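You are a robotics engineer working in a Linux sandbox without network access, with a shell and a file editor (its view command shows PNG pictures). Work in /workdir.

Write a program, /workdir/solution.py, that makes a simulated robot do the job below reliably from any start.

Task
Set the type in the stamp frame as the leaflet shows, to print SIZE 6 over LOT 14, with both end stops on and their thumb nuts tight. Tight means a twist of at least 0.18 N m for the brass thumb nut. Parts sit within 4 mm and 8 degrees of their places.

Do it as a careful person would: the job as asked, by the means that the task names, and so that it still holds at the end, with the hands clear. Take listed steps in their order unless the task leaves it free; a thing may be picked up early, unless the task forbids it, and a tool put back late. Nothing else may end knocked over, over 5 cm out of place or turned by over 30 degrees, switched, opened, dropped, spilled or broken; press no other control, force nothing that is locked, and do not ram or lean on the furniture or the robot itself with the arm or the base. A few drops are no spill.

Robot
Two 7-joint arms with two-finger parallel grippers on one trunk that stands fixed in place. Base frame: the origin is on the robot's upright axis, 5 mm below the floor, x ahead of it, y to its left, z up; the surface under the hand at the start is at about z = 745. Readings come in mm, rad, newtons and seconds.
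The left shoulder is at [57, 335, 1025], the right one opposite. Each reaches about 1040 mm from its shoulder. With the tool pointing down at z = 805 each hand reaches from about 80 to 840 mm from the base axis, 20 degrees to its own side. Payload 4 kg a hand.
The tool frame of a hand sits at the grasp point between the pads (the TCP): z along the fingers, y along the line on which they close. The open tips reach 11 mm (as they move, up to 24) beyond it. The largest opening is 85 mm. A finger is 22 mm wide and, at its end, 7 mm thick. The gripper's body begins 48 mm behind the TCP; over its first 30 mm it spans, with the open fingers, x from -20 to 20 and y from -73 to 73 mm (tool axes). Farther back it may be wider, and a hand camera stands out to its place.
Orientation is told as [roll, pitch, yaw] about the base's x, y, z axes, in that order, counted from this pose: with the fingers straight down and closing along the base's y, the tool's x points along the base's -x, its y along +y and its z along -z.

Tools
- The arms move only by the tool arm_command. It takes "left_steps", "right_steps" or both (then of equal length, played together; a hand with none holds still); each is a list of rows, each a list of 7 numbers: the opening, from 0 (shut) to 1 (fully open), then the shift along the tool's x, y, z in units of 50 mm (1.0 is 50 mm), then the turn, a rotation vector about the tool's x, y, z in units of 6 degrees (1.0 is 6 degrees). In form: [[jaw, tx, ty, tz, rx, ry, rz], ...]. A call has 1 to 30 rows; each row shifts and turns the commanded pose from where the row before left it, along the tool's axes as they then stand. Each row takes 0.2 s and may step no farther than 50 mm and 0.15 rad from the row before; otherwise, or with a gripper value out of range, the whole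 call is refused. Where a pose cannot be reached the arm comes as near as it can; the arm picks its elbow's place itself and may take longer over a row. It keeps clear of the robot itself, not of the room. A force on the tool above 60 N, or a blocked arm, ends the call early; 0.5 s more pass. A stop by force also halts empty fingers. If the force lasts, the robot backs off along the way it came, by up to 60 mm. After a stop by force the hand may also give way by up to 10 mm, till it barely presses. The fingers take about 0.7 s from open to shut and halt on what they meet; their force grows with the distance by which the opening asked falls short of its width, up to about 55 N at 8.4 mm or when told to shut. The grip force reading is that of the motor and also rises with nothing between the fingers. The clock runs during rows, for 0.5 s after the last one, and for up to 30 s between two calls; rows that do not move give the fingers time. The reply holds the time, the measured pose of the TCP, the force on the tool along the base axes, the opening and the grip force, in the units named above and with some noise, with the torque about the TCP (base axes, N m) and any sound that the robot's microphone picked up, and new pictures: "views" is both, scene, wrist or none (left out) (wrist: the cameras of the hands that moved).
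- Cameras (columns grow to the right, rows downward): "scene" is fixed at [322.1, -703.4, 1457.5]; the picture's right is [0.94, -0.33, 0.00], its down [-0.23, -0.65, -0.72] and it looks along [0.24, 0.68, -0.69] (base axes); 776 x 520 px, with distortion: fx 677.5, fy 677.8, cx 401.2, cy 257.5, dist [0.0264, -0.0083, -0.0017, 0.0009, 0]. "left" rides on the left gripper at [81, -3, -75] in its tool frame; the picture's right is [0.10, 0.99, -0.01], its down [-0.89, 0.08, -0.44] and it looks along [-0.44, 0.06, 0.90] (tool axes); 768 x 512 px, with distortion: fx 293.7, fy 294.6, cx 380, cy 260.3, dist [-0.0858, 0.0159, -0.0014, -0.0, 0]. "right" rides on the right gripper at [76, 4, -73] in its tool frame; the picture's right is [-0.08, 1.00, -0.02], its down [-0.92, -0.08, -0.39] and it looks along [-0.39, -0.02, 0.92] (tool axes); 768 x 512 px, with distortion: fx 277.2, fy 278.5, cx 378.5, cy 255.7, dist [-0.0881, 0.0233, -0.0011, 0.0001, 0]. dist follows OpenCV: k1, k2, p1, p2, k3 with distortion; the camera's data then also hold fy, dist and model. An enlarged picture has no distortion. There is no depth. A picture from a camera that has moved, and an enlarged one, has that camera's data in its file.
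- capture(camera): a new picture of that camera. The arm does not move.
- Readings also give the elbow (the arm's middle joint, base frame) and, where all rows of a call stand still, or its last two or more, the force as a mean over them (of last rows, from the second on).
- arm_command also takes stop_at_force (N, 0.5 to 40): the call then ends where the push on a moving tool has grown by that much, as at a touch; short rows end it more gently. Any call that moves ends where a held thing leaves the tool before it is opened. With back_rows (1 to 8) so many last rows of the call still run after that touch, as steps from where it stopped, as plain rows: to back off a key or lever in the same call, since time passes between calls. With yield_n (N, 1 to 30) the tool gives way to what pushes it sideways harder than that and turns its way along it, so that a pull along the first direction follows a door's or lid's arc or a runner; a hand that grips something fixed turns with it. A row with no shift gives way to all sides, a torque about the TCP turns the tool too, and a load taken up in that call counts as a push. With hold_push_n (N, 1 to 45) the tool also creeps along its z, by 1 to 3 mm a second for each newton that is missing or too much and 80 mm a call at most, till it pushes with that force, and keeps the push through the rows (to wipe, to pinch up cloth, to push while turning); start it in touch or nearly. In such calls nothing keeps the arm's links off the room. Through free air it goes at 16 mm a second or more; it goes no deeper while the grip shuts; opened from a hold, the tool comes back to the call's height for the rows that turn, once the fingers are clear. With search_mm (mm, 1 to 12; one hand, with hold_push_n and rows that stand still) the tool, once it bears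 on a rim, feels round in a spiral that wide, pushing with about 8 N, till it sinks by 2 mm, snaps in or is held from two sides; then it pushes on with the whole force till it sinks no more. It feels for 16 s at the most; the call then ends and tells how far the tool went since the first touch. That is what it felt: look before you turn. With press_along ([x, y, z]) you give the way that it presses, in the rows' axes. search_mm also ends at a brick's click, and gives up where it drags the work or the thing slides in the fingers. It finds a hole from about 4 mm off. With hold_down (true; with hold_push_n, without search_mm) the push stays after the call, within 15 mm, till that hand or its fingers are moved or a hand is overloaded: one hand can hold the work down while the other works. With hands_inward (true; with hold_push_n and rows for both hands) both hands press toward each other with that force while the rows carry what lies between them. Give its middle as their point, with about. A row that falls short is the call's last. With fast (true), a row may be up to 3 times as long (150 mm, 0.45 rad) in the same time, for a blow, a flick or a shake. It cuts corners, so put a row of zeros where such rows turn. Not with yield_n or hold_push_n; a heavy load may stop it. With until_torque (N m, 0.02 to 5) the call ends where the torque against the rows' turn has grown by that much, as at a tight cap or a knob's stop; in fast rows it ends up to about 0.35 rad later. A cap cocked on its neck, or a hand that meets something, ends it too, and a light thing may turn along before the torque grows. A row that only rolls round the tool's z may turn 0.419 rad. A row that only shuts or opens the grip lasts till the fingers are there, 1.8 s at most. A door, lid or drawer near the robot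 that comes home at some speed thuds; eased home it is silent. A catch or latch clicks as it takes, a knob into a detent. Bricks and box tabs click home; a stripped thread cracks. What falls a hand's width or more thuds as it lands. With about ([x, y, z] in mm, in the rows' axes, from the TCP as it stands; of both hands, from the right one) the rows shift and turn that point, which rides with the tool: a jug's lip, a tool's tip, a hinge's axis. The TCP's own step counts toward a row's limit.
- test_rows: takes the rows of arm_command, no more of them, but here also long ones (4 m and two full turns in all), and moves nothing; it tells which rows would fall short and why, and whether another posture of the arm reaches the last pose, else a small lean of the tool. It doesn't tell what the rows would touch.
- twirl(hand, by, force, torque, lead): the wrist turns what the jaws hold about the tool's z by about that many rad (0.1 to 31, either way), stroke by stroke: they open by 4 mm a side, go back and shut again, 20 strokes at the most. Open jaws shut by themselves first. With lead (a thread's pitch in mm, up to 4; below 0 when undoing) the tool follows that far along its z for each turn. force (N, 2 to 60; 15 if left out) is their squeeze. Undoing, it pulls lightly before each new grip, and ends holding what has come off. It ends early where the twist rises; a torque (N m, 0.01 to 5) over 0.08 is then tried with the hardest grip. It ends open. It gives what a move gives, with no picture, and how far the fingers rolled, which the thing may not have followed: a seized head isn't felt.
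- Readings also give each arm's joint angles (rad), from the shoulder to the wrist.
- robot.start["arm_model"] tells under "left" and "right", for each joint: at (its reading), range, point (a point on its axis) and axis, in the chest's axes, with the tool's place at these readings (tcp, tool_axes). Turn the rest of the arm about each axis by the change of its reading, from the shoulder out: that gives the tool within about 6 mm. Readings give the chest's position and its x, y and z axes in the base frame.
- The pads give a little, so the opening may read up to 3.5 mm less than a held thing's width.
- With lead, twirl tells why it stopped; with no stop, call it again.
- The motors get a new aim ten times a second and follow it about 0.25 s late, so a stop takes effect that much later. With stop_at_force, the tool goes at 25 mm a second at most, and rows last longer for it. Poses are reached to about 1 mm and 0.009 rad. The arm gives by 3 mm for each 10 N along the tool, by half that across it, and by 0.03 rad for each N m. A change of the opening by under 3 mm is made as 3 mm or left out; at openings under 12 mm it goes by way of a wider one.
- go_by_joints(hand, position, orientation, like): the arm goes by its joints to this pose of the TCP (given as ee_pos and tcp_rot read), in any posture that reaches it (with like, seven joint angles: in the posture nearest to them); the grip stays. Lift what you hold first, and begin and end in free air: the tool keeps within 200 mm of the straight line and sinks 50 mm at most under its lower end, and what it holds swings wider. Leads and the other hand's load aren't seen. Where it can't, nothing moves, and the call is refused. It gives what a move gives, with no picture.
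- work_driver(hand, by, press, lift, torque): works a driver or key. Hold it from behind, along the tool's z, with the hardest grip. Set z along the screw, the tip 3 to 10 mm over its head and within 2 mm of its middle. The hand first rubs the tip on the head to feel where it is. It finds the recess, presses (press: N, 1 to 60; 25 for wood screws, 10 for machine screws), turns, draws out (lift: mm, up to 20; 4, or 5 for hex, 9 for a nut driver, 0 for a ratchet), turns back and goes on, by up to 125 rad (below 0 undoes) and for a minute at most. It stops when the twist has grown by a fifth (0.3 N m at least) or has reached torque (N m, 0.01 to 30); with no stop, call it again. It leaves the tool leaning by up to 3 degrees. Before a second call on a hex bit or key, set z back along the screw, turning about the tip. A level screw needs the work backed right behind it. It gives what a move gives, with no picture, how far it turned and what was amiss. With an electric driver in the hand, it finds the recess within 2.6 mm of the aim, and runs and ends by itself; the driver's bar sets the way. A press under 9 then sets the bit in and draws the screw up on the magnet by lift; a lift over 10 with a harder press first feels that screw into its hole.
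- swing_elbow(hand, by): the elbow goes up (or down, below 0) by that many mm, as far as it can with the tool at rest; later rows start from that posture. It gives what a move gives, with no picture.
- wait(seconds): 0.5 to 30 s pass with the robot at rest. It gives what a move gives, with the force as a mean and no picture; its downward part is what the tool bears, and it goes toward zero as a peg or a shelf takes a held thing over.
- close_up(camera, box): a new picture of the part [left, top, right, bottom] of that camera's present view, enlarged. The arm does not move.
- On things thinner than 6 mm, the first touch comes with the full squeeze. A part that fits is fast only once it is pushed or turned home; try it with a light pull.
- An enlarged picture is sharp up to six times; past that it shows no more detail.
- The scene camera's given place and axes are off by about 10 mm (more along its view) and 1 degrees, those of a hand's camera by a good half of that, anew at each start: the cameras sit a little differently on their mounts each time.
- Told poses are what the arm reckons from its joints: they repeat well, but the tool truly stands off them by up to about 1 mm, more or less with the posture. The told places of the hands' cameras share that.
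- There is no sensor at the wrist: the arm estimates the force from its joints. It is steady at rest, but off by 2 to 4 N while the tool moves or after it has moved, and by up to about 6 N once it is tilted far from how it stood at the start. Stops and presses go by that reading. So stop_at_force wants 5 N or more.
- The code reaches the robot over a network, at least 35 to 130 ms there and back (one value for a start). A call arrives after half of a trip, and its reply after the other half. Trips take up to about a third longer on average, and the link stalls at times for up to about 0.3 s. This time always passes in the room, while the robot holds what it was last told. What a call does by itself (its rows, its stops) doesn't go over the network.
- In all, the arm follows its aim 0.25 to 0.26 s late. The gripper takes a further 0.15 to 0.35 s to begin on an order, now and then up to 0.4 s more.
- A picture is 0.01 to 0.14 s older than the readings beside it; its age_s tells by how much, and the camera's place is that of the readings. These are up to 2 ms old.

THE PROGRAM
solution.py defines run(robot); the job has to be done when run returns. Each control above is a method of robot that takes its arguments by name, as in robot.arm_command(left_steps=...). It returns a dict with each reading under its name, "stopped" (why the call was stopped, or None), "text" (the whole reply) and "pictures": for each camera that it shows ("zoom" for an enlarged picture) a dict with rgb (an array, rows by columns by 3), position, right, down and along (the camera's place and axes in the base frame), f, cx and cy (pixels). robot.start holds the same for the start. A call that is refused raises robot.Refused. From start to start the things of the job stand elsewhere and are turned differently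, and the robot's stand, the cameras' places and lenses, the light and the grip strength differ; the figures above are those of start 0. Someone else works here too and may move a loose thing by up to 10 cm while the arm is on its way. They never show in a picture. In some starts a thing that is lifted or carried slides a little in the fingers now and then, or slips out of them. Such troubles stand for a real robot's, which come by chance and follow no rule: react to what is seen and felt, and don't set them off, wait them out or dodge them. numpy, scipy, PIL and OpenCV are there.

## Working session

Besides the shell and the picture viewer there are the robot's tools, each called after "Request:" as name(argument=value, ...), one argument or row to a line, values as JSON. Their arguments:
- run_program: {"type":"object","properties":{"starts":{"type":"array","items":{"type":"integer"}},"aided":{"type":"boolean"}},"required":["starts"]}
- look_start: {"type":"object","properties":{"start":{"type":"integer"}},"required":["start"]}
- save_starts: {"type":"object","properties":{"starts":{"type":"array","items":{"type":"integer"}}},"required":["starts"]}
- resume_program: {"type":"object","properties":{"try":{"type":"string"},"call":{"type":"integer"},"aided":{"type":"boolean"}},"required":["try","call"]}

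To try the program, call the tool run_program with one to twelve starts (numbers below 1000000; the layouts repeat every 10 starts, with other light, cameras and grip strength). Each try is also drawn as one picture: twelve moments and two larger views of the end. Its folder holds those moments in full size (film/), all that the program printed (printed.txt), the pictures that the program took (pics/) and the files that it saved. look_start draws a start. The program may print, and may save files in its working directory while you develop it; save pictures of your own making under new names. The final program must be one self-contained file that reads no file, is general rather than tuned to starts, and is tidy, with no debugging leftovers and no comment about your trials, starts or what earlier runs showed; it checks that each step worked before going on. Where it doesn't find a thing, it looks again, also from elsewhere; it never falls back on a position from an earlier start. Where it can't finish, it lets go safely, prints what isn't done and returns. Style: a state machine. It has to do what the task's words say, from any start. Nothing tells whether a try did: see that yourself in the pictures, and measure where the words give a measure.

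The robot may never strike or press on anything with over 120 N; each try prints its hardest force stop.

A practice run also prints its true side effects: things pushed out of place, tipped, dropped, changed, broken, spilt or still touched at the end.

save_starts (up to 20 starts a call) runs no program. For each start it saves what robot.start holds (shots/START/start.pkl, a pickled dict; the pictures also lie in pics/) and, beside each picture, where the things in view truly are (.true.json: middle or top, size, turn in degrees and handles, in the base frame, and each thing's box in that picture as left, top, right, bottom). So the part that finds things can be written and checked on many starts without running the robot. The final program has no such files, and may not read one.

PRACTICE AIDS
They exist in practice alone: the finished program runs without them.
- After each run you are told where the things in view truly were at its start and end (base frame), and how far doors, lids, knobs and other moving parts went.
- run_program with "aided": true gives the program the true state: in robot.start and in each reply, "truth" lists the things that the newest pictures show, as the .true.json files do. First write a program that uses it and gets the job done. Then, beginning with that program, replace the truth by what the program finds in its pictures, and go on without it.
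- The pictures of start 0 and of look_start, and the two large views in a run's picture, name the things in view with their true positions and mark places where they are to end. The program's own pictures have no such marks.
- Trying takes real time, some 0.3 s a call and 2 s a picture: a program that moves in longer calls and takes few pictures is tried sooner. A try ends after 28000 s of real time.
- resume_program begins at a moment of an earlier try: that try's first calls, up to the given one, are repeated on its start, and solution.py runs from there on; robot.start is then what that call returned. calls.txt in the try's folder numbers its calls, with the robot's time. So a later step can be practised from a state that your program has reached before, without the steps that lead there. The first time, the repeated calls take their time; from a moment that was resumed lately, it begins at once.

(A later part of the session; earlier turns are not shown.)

```bash
cd /workdir && cat dev/d_shape.py
```

```text
# ---------------------------------------------------------------- shapes (mm, at scale 1)

def arc(cx, cy, rx, ry, start=0, end=360):
    t = np.radians(np.linspace(start, end, 21))
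    return np.c_[cx + rx * np.cos(t), cy + ry * np.sin(t)]


TYPE_LENGTH, TYPE_HEIGHT, RELIEF, STROKE_RADIUS, CAP = 32.0, 21.5, 2.5, 1.85, 11.15
# Width of each block and the strokes of its mirrored character.
TYPE = {
    "S": (20.0, [arc(0, CAP / 2, 6.15, CAP / 2, 153, -90), arc(0, -CAP / 2, 6.15, CAP / 2, 90, 333)]),
    "I": (11.0, [[(0, CAP), (0, -CAP)]]),
    "Z": (21.5, [[(6.85, CAP), (-6.85, CAP), (6.85, -CAP), (-6.85, -CAP)]]),
    "E": (18.4, [[(-5.45, CAP), (5.45, CAP), (5.45, -CAP), (-5.45, -CAP)], [(5.45, 0), (-3.3, 0)]]),
    "6": (23.1, [arc(0, -4.45, 7.63, 6.68), arc(-3.65, -4.45, 11.28, 15.6, 0, 90)]),
    "L": (17.0, [[(4.65, CAP), (4.65, -CAP), (-4.65, -CAP)]]),
    "O": (26.1, [arc(0, 0, 9.2, CAP)]),
    "T": (22.2, [[(-7.2, CAP), (7.2, CAP)], [(0, CAP), (0, -CAP)]]),
    "1": (14.5, [[(-2.8, -CAP), (-2.8, CAP), (2.8, 5.2)]]),
    "4": (24.5, [[(-4.2, -CAP), (-4.2, CAP), (8.4, -4.5), (-8.4, -4.5)]]),
}
SPACERS = {"wide spacer": 24.0, "narrow spacer": 13.7}
SPACER_HEIGHT = 20.0
STOP, STOP_SIZE, STOP_HOLE = "end stop", (31.2, 32.0, 20.0), 3.7
NUT, NUT_RADIUS, NUT_HEIGHT, NUT_HOLE, NUT_CHAMFER = "thumb nut", 12.15, 12.0, 4.0, 0.8
HUB_RADIUS, HUB_HEIGHT = 7.2, 3.0
# The frame's x runs from the studs to the end wall, its y away from the label.
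FRAME_HALF = (88.0, 60.0)
FLOOR, RAIL_TOP, CHAMFER, END_WALL = 15.0, 23.9, 1.2, 76.0
CHANNEL_Y, CHANNEL_HALF = 31.0, 16.4
STUD_X, STUD_RADIUS, STUD_TOP = -60.0, 3.0, 49.0
# Each channel's type from the end wall on, in the order of the leaflet's steps.
LINES = [(CHANNEL_Y, ["S", "I", "Z", "E", "wide spacer", "6"]),
         (-CHANNEL_Y, ["L", "O", "T", "narrow spacer", "1", "4"])]

HALF_TURNS = [np.eye(3)] + [turn(np.pi * axis) for axis in (Z, X, Y)]


def ring(count):
    angles = np.arange(count) * 2 * np.pi / count
    return np.c_[np.cos(angles), np.sin(angles), 0 * angles]


def spaced(a, b, pitch):
    """Points about `pitch` apart along a line, clear of its ends."""
    count = max(2, round(np.linalg.norm(np.subtract(b, a)) / pitch))
    return np.linspace(a, b, 2 * count + 1)[1::2]


def from_strokes(points, strokes):
    """Vectors to the points from the nearest place on the strokes."""
    a = np.concatenate([np.array(s, float)[:-1] for s in strokes])
    along = np.concatenate([np.diff(s, axis=0) for s in strokes])
    offsets = points[:, None, :2] - a
    offsets -= np.clip((offsets * along).sum(2) / (along ** 2).sum(1), 0, 1)[..., None] * along
    nearest = offsets[np.arange(len(points)), np.linalg.norm(offsets, axis=2).argmin(1)]
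    return np.c_[nearest, np.zeros(len(points))]


class Shape:
    """What a thing looks like: edge points, skin points and the boxes that it fills.

    An edge lies between two faces and is rounded by `radius`. It counts in full as an
    outline, by `crease` where both faces show, and only while `facing` faces the camera.
    """

    def __init__(self, name, material, half, symmetries, scale):
        self.name, self.material, self.symmetries, self.scale = name, material, symmetries, scale
        self.half = np.multiply(half, scale)
        self.edges, self.skin, self.boxes = np.zeros((0, 17)), np.zeros((0, 7)), []

    def add_edges(self, points, first, second, radius=0.0, crease=0.5, facing=(0, 0, 0)):
        columns = np.broadcast_arrays(points * self.scale, unit(np.cross(first, second)), first, second, facing)
        extra = np.tile([radius * self.scale, crease], (len(points), 1))
        self.edges = np.r_[self.edges, np.hstack([*columns, extra])]

    def add_skin(self, points, normals, dark=False):
        rows = np.c_[points * self.scale, normals + 0 * points, dark + np.zeros(len(points))]
        self.skin = np.r_[self.skin, rows]

    def add_box(self, low, high):
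        low, high = np.multiply(low, self.scale), np.multiply(high, self.scale)
        self.boxes.append(((low + high) / 2, abs(high - low) / 2))

    def add_cuboid(self, half, radius, marking=None):
        """`marking` gives the distance of a face's points from its dark marks (negative inside)."""
        for a, b, c in ((X, Y, Z), (Y, Z, X), (Z, X, Y)):
            for first, second in itertools.product((b, -b), (c, -c)):
                middle, length = (first + second) * (half - radius), a * (half - 1)
                self.add_edges(spaced(middle - length, middle + length, 4.0), first, second, radius)
            for normal in (a, -a):
                pitch = 2.0 if marking and a is Z else 4.0
                rows, columns = (spaced(-d * (half - 0.5), d * (half - 0.5), pitch) for d in (b, c))
                points = (rows[:, None] + columns + normal * half).reshape(-1, 3)
                clear = marking(points, normal) if marking and a is Z else np.ones(len(points))
                keep = abs(clear) > 0.5
                self.add_skin(points[keep], normal, clear[keep] < 0)

    def seen_from(self, eye):
        """Edge points, tangents, outward directions and weights for an eye in the shape's axes."""
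        points, tangents, first, second, facing = np.split(self.edges[:, :15], 5, axis=1)
        radius, crease = self.edges[:, 15:].T
        sight = unit(eye - points)
        shows_first, shows_second = (sight * first).sum(1) > 0, (sight * second).sum(1) > 0
        both = shows_first & shows_second
        outward = unit(np.cross(tangents, sight))
        outward *= np.sign((outward * (first + second)).sum(1))[:, None]
        weights = np.where(both, crease, shows_first | shows_second)
        weights *= (sight * facing).sum(1) >= 0.15 * facing.any(1)
        points = points + radius[:, None] * np.where(both[:, None], unit(first + second), outward)
        outward *= (~both & ~facing.any(1))[:, None]
        keep = weights > 0
        return points[keep], tangents[keep], outward[keep], weights[keep]

    def solids(self, T):
        return [(T @ pose(centre), half) for centre, half in self.boxes]

    def angle_between(self, first, second):
        """The angle between two rotations, as far as the shape's looks tell them apart."""
        if self.name == NUT:
            return np.arccos(np.clip(first[:, 2] @ second[:, 2], -1, 1))
        return np.arccos(np.clip((max(np.sum(first @ S * second) for S in self.symmetries) - 1) / 2, -1, 1))

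    def face(self, direction):
        """The normal of the face that looks most nearly in a direction, both in the shape's own axes."""
        axis = abs(direction).argmax()
        return unit(direction * ((1, 1, 0) if self.name == NUT and axis < 2 else np.eye(3)[axis]))

    def extent(self, direction):
        """How far the shape reaches from its origin in a direction given in its own axes."""
        if self.name == NUT:
            return self.half[0] * np.hypot(*direction[:2]) + self.half[2] * abs(direction[2])
        return max(centre @ direction + half @ abs(direction) for centre, half in self.boxes)

    def bottom(self, T):
        return T[2, 3] - self.extent(-T[2, :3])

    def core(self):
        return self.surface.clip(3.5 - self.half, self.half - 3.5)

    def surface(self):
        return np.concatenate([box_surface(centre - half, centre + half, 5.0) for centre, half in self.boxes])


def type_shape(name, scale):
    width, strokes = TYPE[name]
    half = np.array([width, TYPE_LENGTH, TYPE_HEIGHT]) / 2
    shape = Shape(name, "wood", half, HALF_TURNS[:2 if name in "SIZO" else 1], scale)

    def marking(points, normal):
        return np.linalg.norm(from_strokes(points, strokes), axis=1) - STROKE_RADIUS * normal[2]

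    shape.add_cuboid(half, 0.8, marking)
    shape.skin[shape.skin[:, 6] > 0, 2] += 0.8 * RELIEF * scale
    grid = np.mgrid[-14:14:0.5, -16:16:0.5, 0:1].reshape(3, -1).T
    away = from_strokes(grid, strokes)
    near = abs(np.linalg.norm(away, axis=1) - STROKE_RADIUS - 0.9) < 0.3
    outward = unit(away[near])
    outline = grid[near] - away[near] + STROKE_RADIUS * outward + half * Z
    thinned = np.unique(np.round(outline / 2.5), axis=0, return_index=True)[1]
    shape.add_edges(outline[thinned], outward[thinned], -Z, crease=0, facing=Z)
    shape.add_edges(outline[thinned] + RELIEF * Z, outward[thinned], Z, crease=0, facing=Z)
    shape.add_box(-half, half + RELIEF * Z)
    return shape


def spacer_shape(name, scale):
    half = np.array([SPACERS[name], TYPE_LENGTH, SPACER_HEIGHT]) / 2
    shape = Shape(name, "red", half, HALF_TURNS, scale)
    shape.add_cuboid(half, 0.8)
    shape.add_box(-half, half)
    return shape


def stop_shape(scale):
    half = np.array(STOP_SIZE) / 2
    shape = Shape(STOP, "black", half, HALF_TURNS, scale)
    shape.add_cuboid(half, 0.4, lambda points, normal: np.hypot(*points.T[:2]) - STOP_HOLE)
    for normal in (Z, -Z):
        shape.add_edges(ring(16) * STOP_HOLE + normal * half, -ring(16), normal, crease=1, facing=normal)
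    shape.add_box(-half, half)
    return shape


def nut_shape(scale):
    """A twelve-sided head, taken as round, with a hub under it."""
    half = np.array([NUT_RADIUS, NUT_RADIUS, NUT_HEIGHT / 2])
    shape = Shape(NUT, "brass", half, [turn(yaw * Z) for yaw in np.radians(range(0, 360, 30))], scale)
    top, shoulder, rim = half * Z, (HUB_HEIGHT - half) * Z, ring(28)
    for normal, face in ((Z, top), (-Z, shoulder)):
        slant = unit(rim + normal)
        shape.add_edges(rim * (NUT_RADIUS - NUT_CHAMFER) + face, slant, normal, crease=1)
        shape.add_edges(rim * NUT_RADIUS + face - NUT_CHAMFER * normal, rim, slant, crease=0)
        shape.add_edges(ring(12) * NUT_HOLE + normal * half, -ring(12), normal, crease=1, facing=normal)
        shape.add_skin(ring(6) * 1.5 + normal * half, normal, dark=True)
        shape.add_skin(ring(20) * 5.3 + normal * half, normal)
        shape.add_skin(ring(20) * 9.5 + face, normal)
    hub = rim * (HUB_RADIUS - NUT_CHAMFER) + NUT_CHAMFER * Z - top
    shape.add_edges(hub, rim, -Z, NUT_CHAMFER, crease=0.7, facing=unit(0.6 * rim - Z))
    for level in (-0.1, 0.6):
        shape.add_skin(ring(20) * NUT_RADIUS + level * top, ring(20))
    shape.add_box(-half, half)
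    return shape


@functools.lru_cache
def frame_shape(scale):
    length, width = FRAME_HALF
    shape = Shape("frame", "steel", (length, width, RAIL_TOP), HALF_TURNS[:1], scale)

    def line(a, b, first, second, pitch=6.0, **options):
        shape.add_edges(spaced(a, b, pitch), first, second, **{"crease": 1, **options})

    for side in (1, -1):
        middle = side * CHANNEL_Y
        for y, normal in ((middle + CHANNEL_HALF, -Y), (middle - CHANNEL_HALF, Y), (side * width, side * Y)):
            ends, slant = np.array([(-length, y, RAIL_TOP), (END_WALL, y, RAIL_TOP)]), unit(normal + Z)
            line(*(ends - CHAMFER * normal), Z, slant)
            line(*(ends - CHAMFER * Z), normal, slant, 12.0, facing=unit(2 * normal + Z))
            if abs(y) < width:
                line(*(ends - (RAIL_TOP - FLOOR) * Z), Z, normal, 12.0, facing=normal)
        across = np.array([(0, middle - 15, 0), (0, middle + 15, 0)])
        line(*(across + (END_WALL, 0, FLOOR)), Z, -X, 4.0, facing=-X)
        line(*(across + (0.5 - length, 0, FLOOR - 0.5)), Z, -X, 4.0, radius=0.5)
        line(*(across + (END_WALL + 0.6, 0, RAIL_TOP - 0.6)), Z, -X, 4.0, radius=0.6)
        stud = np.array([STUD_X, middle, 0.0])
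        for first, second in zip(ring(4), np.roll(ring(4), 1, 0)):
            line(stud + (FLOOR + 2) * Z, stud + (STUD_TOP - 2) * Z, first, second, 3.0,
                 radius=STUD_RADIUS, crease=0)
        shape.add_edges(stud + ring(8) * 1.9 + STUD_TOP * Z, ring(8), Z, crease=1)
        shape.add_box(stud - STUD_RADIUS * (X + Y), stud + (STUD_RADIUS, STUD_RADIUS, STUD_TOP))
        shape.add_box((-length, middle + side * CHANNEL_HALF, 0), (length, side * width, RAIL_TOP))
    line((length - 0.6, -width, RAIL_TOP - 0.6), (length - 0.6, width, RAIL_TOP - 0.6), Z, X, 4.0, radius=0.6)
    line((-length, -13, RAIL_TOP), (-length, 13, RAIL_TOP), Z, -X, 4.0)
    shape.add_box((-length, CHANNEL_HALF - CHANNEL_Y, 0), (length, CHANNEL_Y - CHANNEL_HALF, RAIL_TOP))
    shape.add_box((END_WALL, -width, 0), (length, width, RAIL_TOP))
    shape.add_box((-length, -width, 0), (length, width, FLOOR))
    return shape


def filled(frame, fittings):
    """One shape for the frame and the things in it, given as (shape, place in the frame)."""
    whole = Shape(frame.name, frame.material, frame.half / frame.scale, frame.symmetries, frame.scale)
    for shape, place in [(frame, 0 * Z), *fittings]:
        whole.edges = np.r_[whole.edges, np.c_[shape.edges[:, :3] + place, shape.edges[:, 3:]]]
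        whole.boxes += [(centre + place, half) for centre, half in shape.boxes]
    whole.edges = whole.edges[~hidden(whole.edges[:, :3] + 4 * Z, 5000 * Z, whole.solids(np.eye(4)), 0.5)]
    return whole


# ---------------------------------------------------------------- the hand's own shape

def tip_depth(opening):
    """How far the fingertips reach beyond the TCP."""
    return np.sqrt(57.5 ** 2 - (opening / 2 - 5.5) ** 2) - 33.0


def finger_pieces(opening):
    """Corner points, in the tool's axes, of convex pieces that cover the palm and fingers."""
    y, z = opening / 2, tip_depth(opening)
    pieces = [corners((-11, y, z - 38), (11, y + 7.5, z)),
              corners((-7.5, y + 7, z - 40), (7.5, y + 13.5, z - 6.5)),
              np.r_[corners((-14, y + 1, z - 52), (14, y + 33, z - 37)),
                    corners((-20, y - 8, z - 66), (20, y + 30, z - 56)),
                    corners((-20, 6, -80), (20, 73, -75))]]
    return [corners((-20, -25, -80), (20, 25, -48)), *pieces, *(piece * (1, -1, 1) for piece in pieces)]


@functools.lru_cache
def hand_boxes(width, opening):
    """Boxes round the hand's half at y > 0 as it shuts from the opening to the width, and their margins."""
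    y, z = opening / 2, tip_depth(width)
    boxes = np.array([(-11, width / 2, z - 38, 11, y + 7.5, z, 0),
                      (-7.5, y, z - 40, 7.5, y + 13.5, z - 6.5, 0),
                      (-18, y - 8, z - 66, 18, y + 33, z - 37, 2),
                      (-20, -70, -80, 20, 70, -42, 4),
                      (-42, -45, -340, 42, 45, -76, 6),
                      (-56, -18, -126, 0, 18, -85, 6),
                      (0, -24, -120, 108, 24, -72, 6),
                      (0, -45, -176, 83, 45, -138, 6)])
    outline = np.array([corners(box[:3], box[3:6]) for box in boxes])
    return boxes[:, None, :3], boxes[:, None, 3:6], boxes[:, 6], np.hstack([outline, outline * (1, -1, 1)])


def height_over(table, tool, width, opening):
    """The room between the hand and the table."""
    _, _, margins, outline = hand_boxes(width, opening)
    return (apply(tool, outline)[..., 2].min(1) - table - 1 - 2 * margins).min()


def clearances(points, tool, width, opening):
    """The room between the hand and each of the points that are near it."""
    low, high, margins, _ = hand_boxes(width, opening)
    local = (points - tool[:3, 3]) @ tool[:3, :3]
    local[:, 1] = abs(local[:, 1])
    local = local[(local[:, 1] < 95) & (local[:, 2] < 45) & (abs(local[:, 0]) < np.where(local[:, 2] < -45, 135, 42))]
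    return (np.maximum(low - local, local - high).max(2) - margins[:, None]).min(0)
```

```bash
cd /workdir && cat dev/e_fit.py dev/f_cal.py
```

```text
# ---------------------------------------------------------------- fitting shapes to pictures

def hidden(points, eye, solids, margin):
    """Which points lie behind one of the boxes, grown by the margin, seen from the eye."""
    blocked = np.zeros(len(points), bool)
    for T, half in solids:
        start = (points - T[:3, 3]) @ T[:3, :3]
        way = (eye - points) @ T[:3, :3] + 1e-9
        core = half + margin
        enter, leave = (-np.sign(way) * core - start) / way, (np.sign(way) * core - start) / way
        blocked |= np.maximum(enter.max(1), 0) < np.minimum(leave.min(1), 1)
    return blocked


def edge_equations(shape, T, view, reach, solids):
    """Rows for least squares: derivatives (shift, turn, stretch), misses, strengths, weights."""
    local, tangents, _, weights = shape.seen_from(apply(inverse(T), view.eye))
    points = apply(T, local)
    own = shape.solids(T) if len(shape.boxes) > 1 else []
    keep = view.shows(points) & ~hidden(points, view.eye, [*solids, *own], -1.0)
    if keep.sum() < 8:
        return np.zeros((0, 12))
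    local, points = local[keep], points[keep]
    found, normals, strengths = find_edges(view, points, tangents[keep] @ T[:3, :3].T, reach)
    pixels = view.project(points)
    slopes = ((view.project(points[:, None] + 0.1 * T[:3, :3].T) - pixels[:, None]) * normals[:, None]).sum(2) / 0.1
    return np.c_[slopes, np.cross(local, slopes) / 100, slopes * local / 100,
                 ((pixels - found) * normals).sum(1), strengths, weights[keep]]


FREE = np.eye(9)[:6]
LEVEL = np.eye(9)[[0, 1, 2, 5]]
ON_TABLE = np.eye(9)[[0, 1, 5]]
UNTIED = np.zeros((0, 9))


def solve_edges(rows, basis, tolerance, ties=UNTIED, moved=np.zeros(9)):
    """Robust least-squares step within the span of `basis`; `ties` pull back what has moved."""
    slopes, misses, springs = rows[:, :9] @ basis.T, rows[:, 9], basis @ ties.T
    step = np.zeros(len(basis))
    stiffness = np.diag(basis ** 2 @ np.repeat([0.2, 0.005, 0.005], 3)) + springs @ springs.T
    for width in np.geomspace(3 * tolerance, tolerance, 6):
        weighted = slopes.T * rows[:, 10] * rows[:, 11] / (1 + ((misses + slopes @ step) / width) ** 2) ** 2
        step = -np.linalg.solve(weighted @ slopes + stiffness, weighted @ misses + springs @ ties @ moved)
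    return step @ basis


def sliding(T, shifts, axis):
    """Basis for a thing at T that shifts along the given directions and turns about one axis."""
    basis = np.zeros((len(shifts) + 1, 9))
    basis[:-1, :3], basis[-1, 3:6] = np.array(shifts) @ T[:3, :3], axis @ T[:3, :3]
    return basis


def fit(shape, T, views, reaches=(3, 2, 1.5, 1, 1), basis=FREE, solids=(), ties=UNTIED):
    """Draw a shape onto the edges in the views; gives its pose and the share of edges met."""
    share, moved = 0.0, np.zeros(9)
    for reach in reaches if views else ():
        rows = np.concatenate([edge_equations(shape, T, view, reach, solids) for view in views])
        if len(rows) < 12:
            return T, 0.0
        step = solve_edges(rows, basis, 0.5 * reach, ties, moved)
        T, moved = T @ nudge(step), moved + step
        misses = rows[:, 9] + rows[:, :9] @ step
        met = rows[:, 10] / (1 + (misses / 0.7) ** 2)
        share = min(np.average(met, weights=rows[:, 11] * (0.15 + rows[:, axis] ** 2)) for axis in (0, 1))
    return T, share


def stretch(shape, T, views, axes, solids=()):
    """By what fraction the thing is larger than its shape along each of the given axis groups."""
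    basis = np.r_[LEVEL, np.c_[np.zeros((len(axes), 6)), axes]]
    rows = np.concatenate([edge_equations(shape, T, view, 1.5, solids) for view in views])
    return solve_edges(rows, basis, 0.5)[6:] / 100


def levelled(T):
    """The nearest pose in which a thing lies flat on one of its faces."""
    axis = T[:3, abs(T[2, :3]).argmax()]
    return pose(T[:3, 3], turn(swing(axis * np.sign(axis[2]), Z)) @ T[:3, :3])


def fit_resting(shape, T, views, solids=()):
    """Fit a thing that lies flat, unless a tilted pose suits the views clearly better."""
    tilted, tilted_share = fit(shape, T, views, (3, 2.5, 2, 1.5, 1.5, 1), FREE, solids)
    flat = levelled(tilted)
    flat, flat_share = fit(shape, flat, views, (2, 1.5, 1), sliding(flat, (X, Y, Z), Z), solids)
    if tilted_share > flat_share + 0.03 and gap(flat, tilted)[1] > 0.08:
        return tilted, tilted_share
    return flat, flat_share


def soft_step(value, edge, width):
    return 0.5 + 0.5 * np.tanh((value - edge) / width)


def colour_match(material, tone):
    """How well a face's colour suits a material, from 0 to 1."""
    redness, blueness = tone[0] - tone[1], tone[2] - tone[1]
    red = soft_step(redness + 0.4 * blueness, 0.28, 0.08)
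    if material == "red":
        return red
    glare = soft_step(tone[1], 5.45, 0.06)
    if material == "black":
        return (1 - glare) * soft_step(abs(redness) + abs(blueness), 0.3, -0.1)
    if material == "wood":
        return max(glare, (1 - red) * soft_step(redness - blueness, 0.03, 0.08) * soft_step(blueness, -0.55, 0.15))
    return max(glare, (1 - red) * soft_step(blueness, -0.2, -0.12))


def likeness(shape, T, views, solids=(), strict=False):
    """How well colours and dark marks suit the shape, from 0 to 1; if `strict`, one stray mark counts a lot."""
    points, normals, dark = apply(T, shape.skin[:, :3]), shape.skin[:, 3:6], shape.skin[:, 6] > 0
    faces = np.round(normals) @ (1, 3, 9)
    colours, blanks, characters = [(0, 1e-3)], [(1, 1e-3)], [(0.85, 10)]
    for view in views:
        frontal = (unit(view.eye - points) @ T[:3, :3] * normals).sum(1)
        shown = (frontal > 0.3) & view.shows(points) & ~hidden(points, view.eye, solids, 1.0)
        if (shown & dark).any():
            sights = unit(points - view.eye) * np.linalg.norm(T[:3, 3] - view.eye)
            shown &= dark | (KDTree(sights[shown & dark]).query(sights)[0] > 1.7)
        tones = sample(view.tone, view.project(points))
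        for face in np.unique(faces[shown]):
            on = shown & (faces == face)
            if (on & ~dark).sum() < 6:
                continue
            weight, plain = frontal[on].sum(), tones[on & ~dark]
            colours.append((colour_match(shape.material, np.percentile(plain, 65, axis=0)), weight))
            if shape.name in TYPE and (on & dark).sum() >= 6:
                characters.append((np.corrcoef(tones[on, 1] + 1e-4 * dark[on], ~dark[on])[0, 1], weight))
            else:
                stains = soft_step(np.percentile(plain[:, 1], 80) - plain[:, 1], 0.45, 0.15)
                blanks.append((1 - stains.mean() * (2 if shape.name in TYPE else 0.7), weight))
    if strict:
        blanks.append((min(blanks)[0], 0.4 * sum(weight for _, weight in blanks)))
    return np.prod([max(np.average(values, weights=weights), 0)
                    for values, weights in (zip(*scores) for scores in (colours, blanks, characters))])


def true_way_round(shape, T, zoom):
    """Tell from an enlarged view which sides of a stop are the longer ones, or where a nut's hub is."""
    if shape.name == STOP:
        longer = stretch(shape, fit(shape, T, [zoom], (1.5, 1), LEVEL)[0], [zoom], [(1, -1, 0)])[0]
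        LOG('  way',round(longer,3))
        return T @ pose(rotation=turn(np.pi / 2 * Z)) if longer > 0.0125 and abs(T[2, 2]) > 0.7 else T
    ways = [T, T @ pose(HUB_HEIGHT * shape.scale * Z, HALF_TURNS[2])]
    shares = [fit(shape, way, [zoom], (2, 1, 0.6), sliding(way, (X, Y, Z), Z))[1]
              + 0.05 * (apply(inverse(way), zoom.eye)[2] < 0) for way in ways]
    LOG('  way',np.round(shares,2),round(T[2,2],1))
    return ways[np.argmax(shares)]


def fit_held(shape, expected, closing, view):
    """Where a held thing sits, and how well the view shows it there.

    One view tells little of its distance, so it is taken to stay where it was,
    or to slide straight down, unless its edges clearly show otherwise.
    """
    level, options = unit(np.cross(closing, Z)), []
    for angle, aside, slide in itertools.product((0, 0.25, -0.25, 0.5, -0.5, 0.9, -0.9), (0, 6, -6), (0, 7)):
        T = pose(expected[:3, 3] - slide * Z + aside * level, turn(angle * closing) @ expected[:3, :3])
        ties = sliding(T, (level, Z), closing) * [[1.6], [0.1], [0.3]]
        T, share = fit(shape, T, [view], (4, 3, 2, 1.5, 1, 0.7), ties=ties)
        if angle or aside or gap(T, expected)[1] > 0.05:
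            T, share = fit(shape, T, [view], (1.5, 1, 0.7), ties=0.4 * ties)
        score = share * min(2 * likeness(shape, T, [view]), 1)
        if score > min(0.64 + 0.03 * gap(T, expected)[0], 0.8) and not (angle or aside):
            return T, score
        options.append((T, score - np.dot(gap(T, expected), (0.004, 0.12)) - 0.05 * bool(angle or aside)))
    return max(options, key=lambda option: option[1])


# ---------------------------------------------------------------- calibrating a hand camera

def match_features(views):
    """Features seen twice: the two told camera poses and the two rays of each match."""
    sift = cv2.SIFT_create(1500, contrastThreshold=0.02, enable_precise_upscale=True)
    features, matches = [], []
    for view in views:
        keys, marks = sift.detectAndCompute(cv2.cvtColor(view.rgb, cv2.COLOR_RGB2GRAY), view.clear)
        if len(keys) > 10:
            features.append((view.told, view.local_rays([key.pt for key in keys]), marks))
    for (A, rays_a, marks_a), (B, rays_b, marks_b) in itertools.combinations(features, 2):
        matches += [(A, B, rays_a[best.queryIdx], rays_b[best.trainIdx])
                    for best, second in cv2.BFMatcher().knnMatch(marks_a, marks_b, k=2)
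                    if best.distance < 0.8 * second.distance]
    return [np.array(column) for column in zip(*matches)]


def cross_rays(matches, mount):
    """For each match: by how much its rays miss each other, where they meet, and at what angle."""
    A, B = matches[0] @ mount, matches[1] @ mount
    a, b = np.einsum("nij,nj->ni", A[:, :3, :3], matches[2]), np.einsum("nij,nj->ni", B[:, :3, :3], matches[3])
    normal, base = np.cross(a, b), B[:, :3, 3] - A[:, :3, 3]
    distance = (np.cross(base, b) * normal).sum(1) / (normal ** 2).sum(1)
    return (base * unit(normal)).sum(1), A[:, :3, 3] + a * distance[:, None], np.linalg.norm(normal, axis=1)


def pad_edges(opening):
    """Points and tangents of the pads' edges that the hand's camera sees, in the tool's axes."""
    y, z = opening / 2, tip_depth(opening) + 0.2
    lines = [((-5, y + 0.2, z), (5, y + 0.2, z)), ((-11, y + 0.2, z - 33), (-11, y + 0.2, z - 7)),
             ((11, y + 1.5, z - 33), (11, y + 1.5, z - 7)), ((11, y + 6.8, z - 33), (11, y + 6.8, z - 16))]
    points = np.concatenate([np.linspace(a, b, 8) for a, b in lines])
    tangents = np.repeat([unit(np.subtract(b, a)) for a, b in lines], 8, 0)
    return np.r_[points, points * (1, -1, 1)], np.r_[tangents, tangents]


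def rough_mounting(matches):
    """The change of the mounting that makes the rays of most matches meet, and those matches."""
    misses, points, _ = cross_rays(matches, np.eye(4))
    likely = (abs(misses) < 30) & (abs(points - (650, 0, 880)) < (500, 800, 200)).all(1)
    matches, x = [column[likely] for column in matches], np.zeros(6)
    for tolerance in (4, 1.5, 0.5):
        x = optimize.least_squares(lambda x: cross_rays(matches, nudge(x))[0], x, loss="cauchy", f_scale=tolerance).x
    misses = cross_rays(matches, nudge(x))[0]
    return x, [column[abs(misses) < 2] for column in matches]


def fine_mounting(x, matches, fingers, opening):
    """Draw the pads onto their edges in the view of the fingers; gives the mounting and the share of edges met."""
    edges, tangents = pad_edges(opening)

    def pad_misses(x):
        fingers.set_mount(nudge(x))
        return ((fingers.project(edges) - found) * normals).sum(1)

    def residuals(x):
        misses = cross_rays(matches, nudge(x))[0]
        return np.r_[10 * misses / np.sqrt(len(misses) * (1 + (misses / 0.7) ** 2)), 2 * strengths * pad_misses(x)]

    for reach in (3, 2, 1.5, 1, 1):
        fingers.set_mount(nudge(x))
        found, normals, strengths = find_edges(fingers, edges, tangents, reach)
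        x = optimize.least_squares(residuals, x, loss="cauchy", f_scale=reach / 2).x
    return nudge(x), np.mean(strengths / (1 + (pad_misses(x) / 0.4) ** 2))


def calibrate(pictures, tools, opening):
    """A hand camera's true mounting and colour cast, and the points in the room that it saw.

    Features matched between the pictures give the mounting roughly; the pads, whose place
    in the tool is known, sharpen it, and their grey sides give the colour cast.
    """
    views = [View(picture) for picture in pictures]
    for view, tool in zip(views, tools):
        view.mask_fingers(tool, opening, margin=10.0)
    x, matches = rough_mounting(match_features(views))
    fingers = View({**pictures[0], "rgb": np.mean([view.rgb for view in views], 0)})
    told = np.array([inverse(tool) @ view.told for view, tool in zip(views, tools)])
    fingers.told = pose(told[:, :3, 3].mean(0), Rotation.from_matrix(told[:, :3, :3]).mean().as_matrix())
    along_tool = np.r_[fingers.told[2, :3], 0, 0, 0]  # the features tell least about this direction
    options = [fine_mounting(x + shift * along_tool, matches, fingers, opening) for shift in range(-12, 17, 4)]
    LOG('cal',np.round([o[1] for o in options],2))
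    mount = max(options, key=lambda option: option[1])[0]
    fingers.set_mount(mount)
    grey = [(11, side * (opening / 2 + 4.2), z) for side in (1, -1) for z in range(-20, 0)]
    cast = np.median(sample(fingers.tone, fingers.project(grey)), 0)
    misses, points, angles = cross_rays(matches, mount)
    return mount, cast - cast[1], points[(abs(misses) < 1) & (angles > 0.2)]
```

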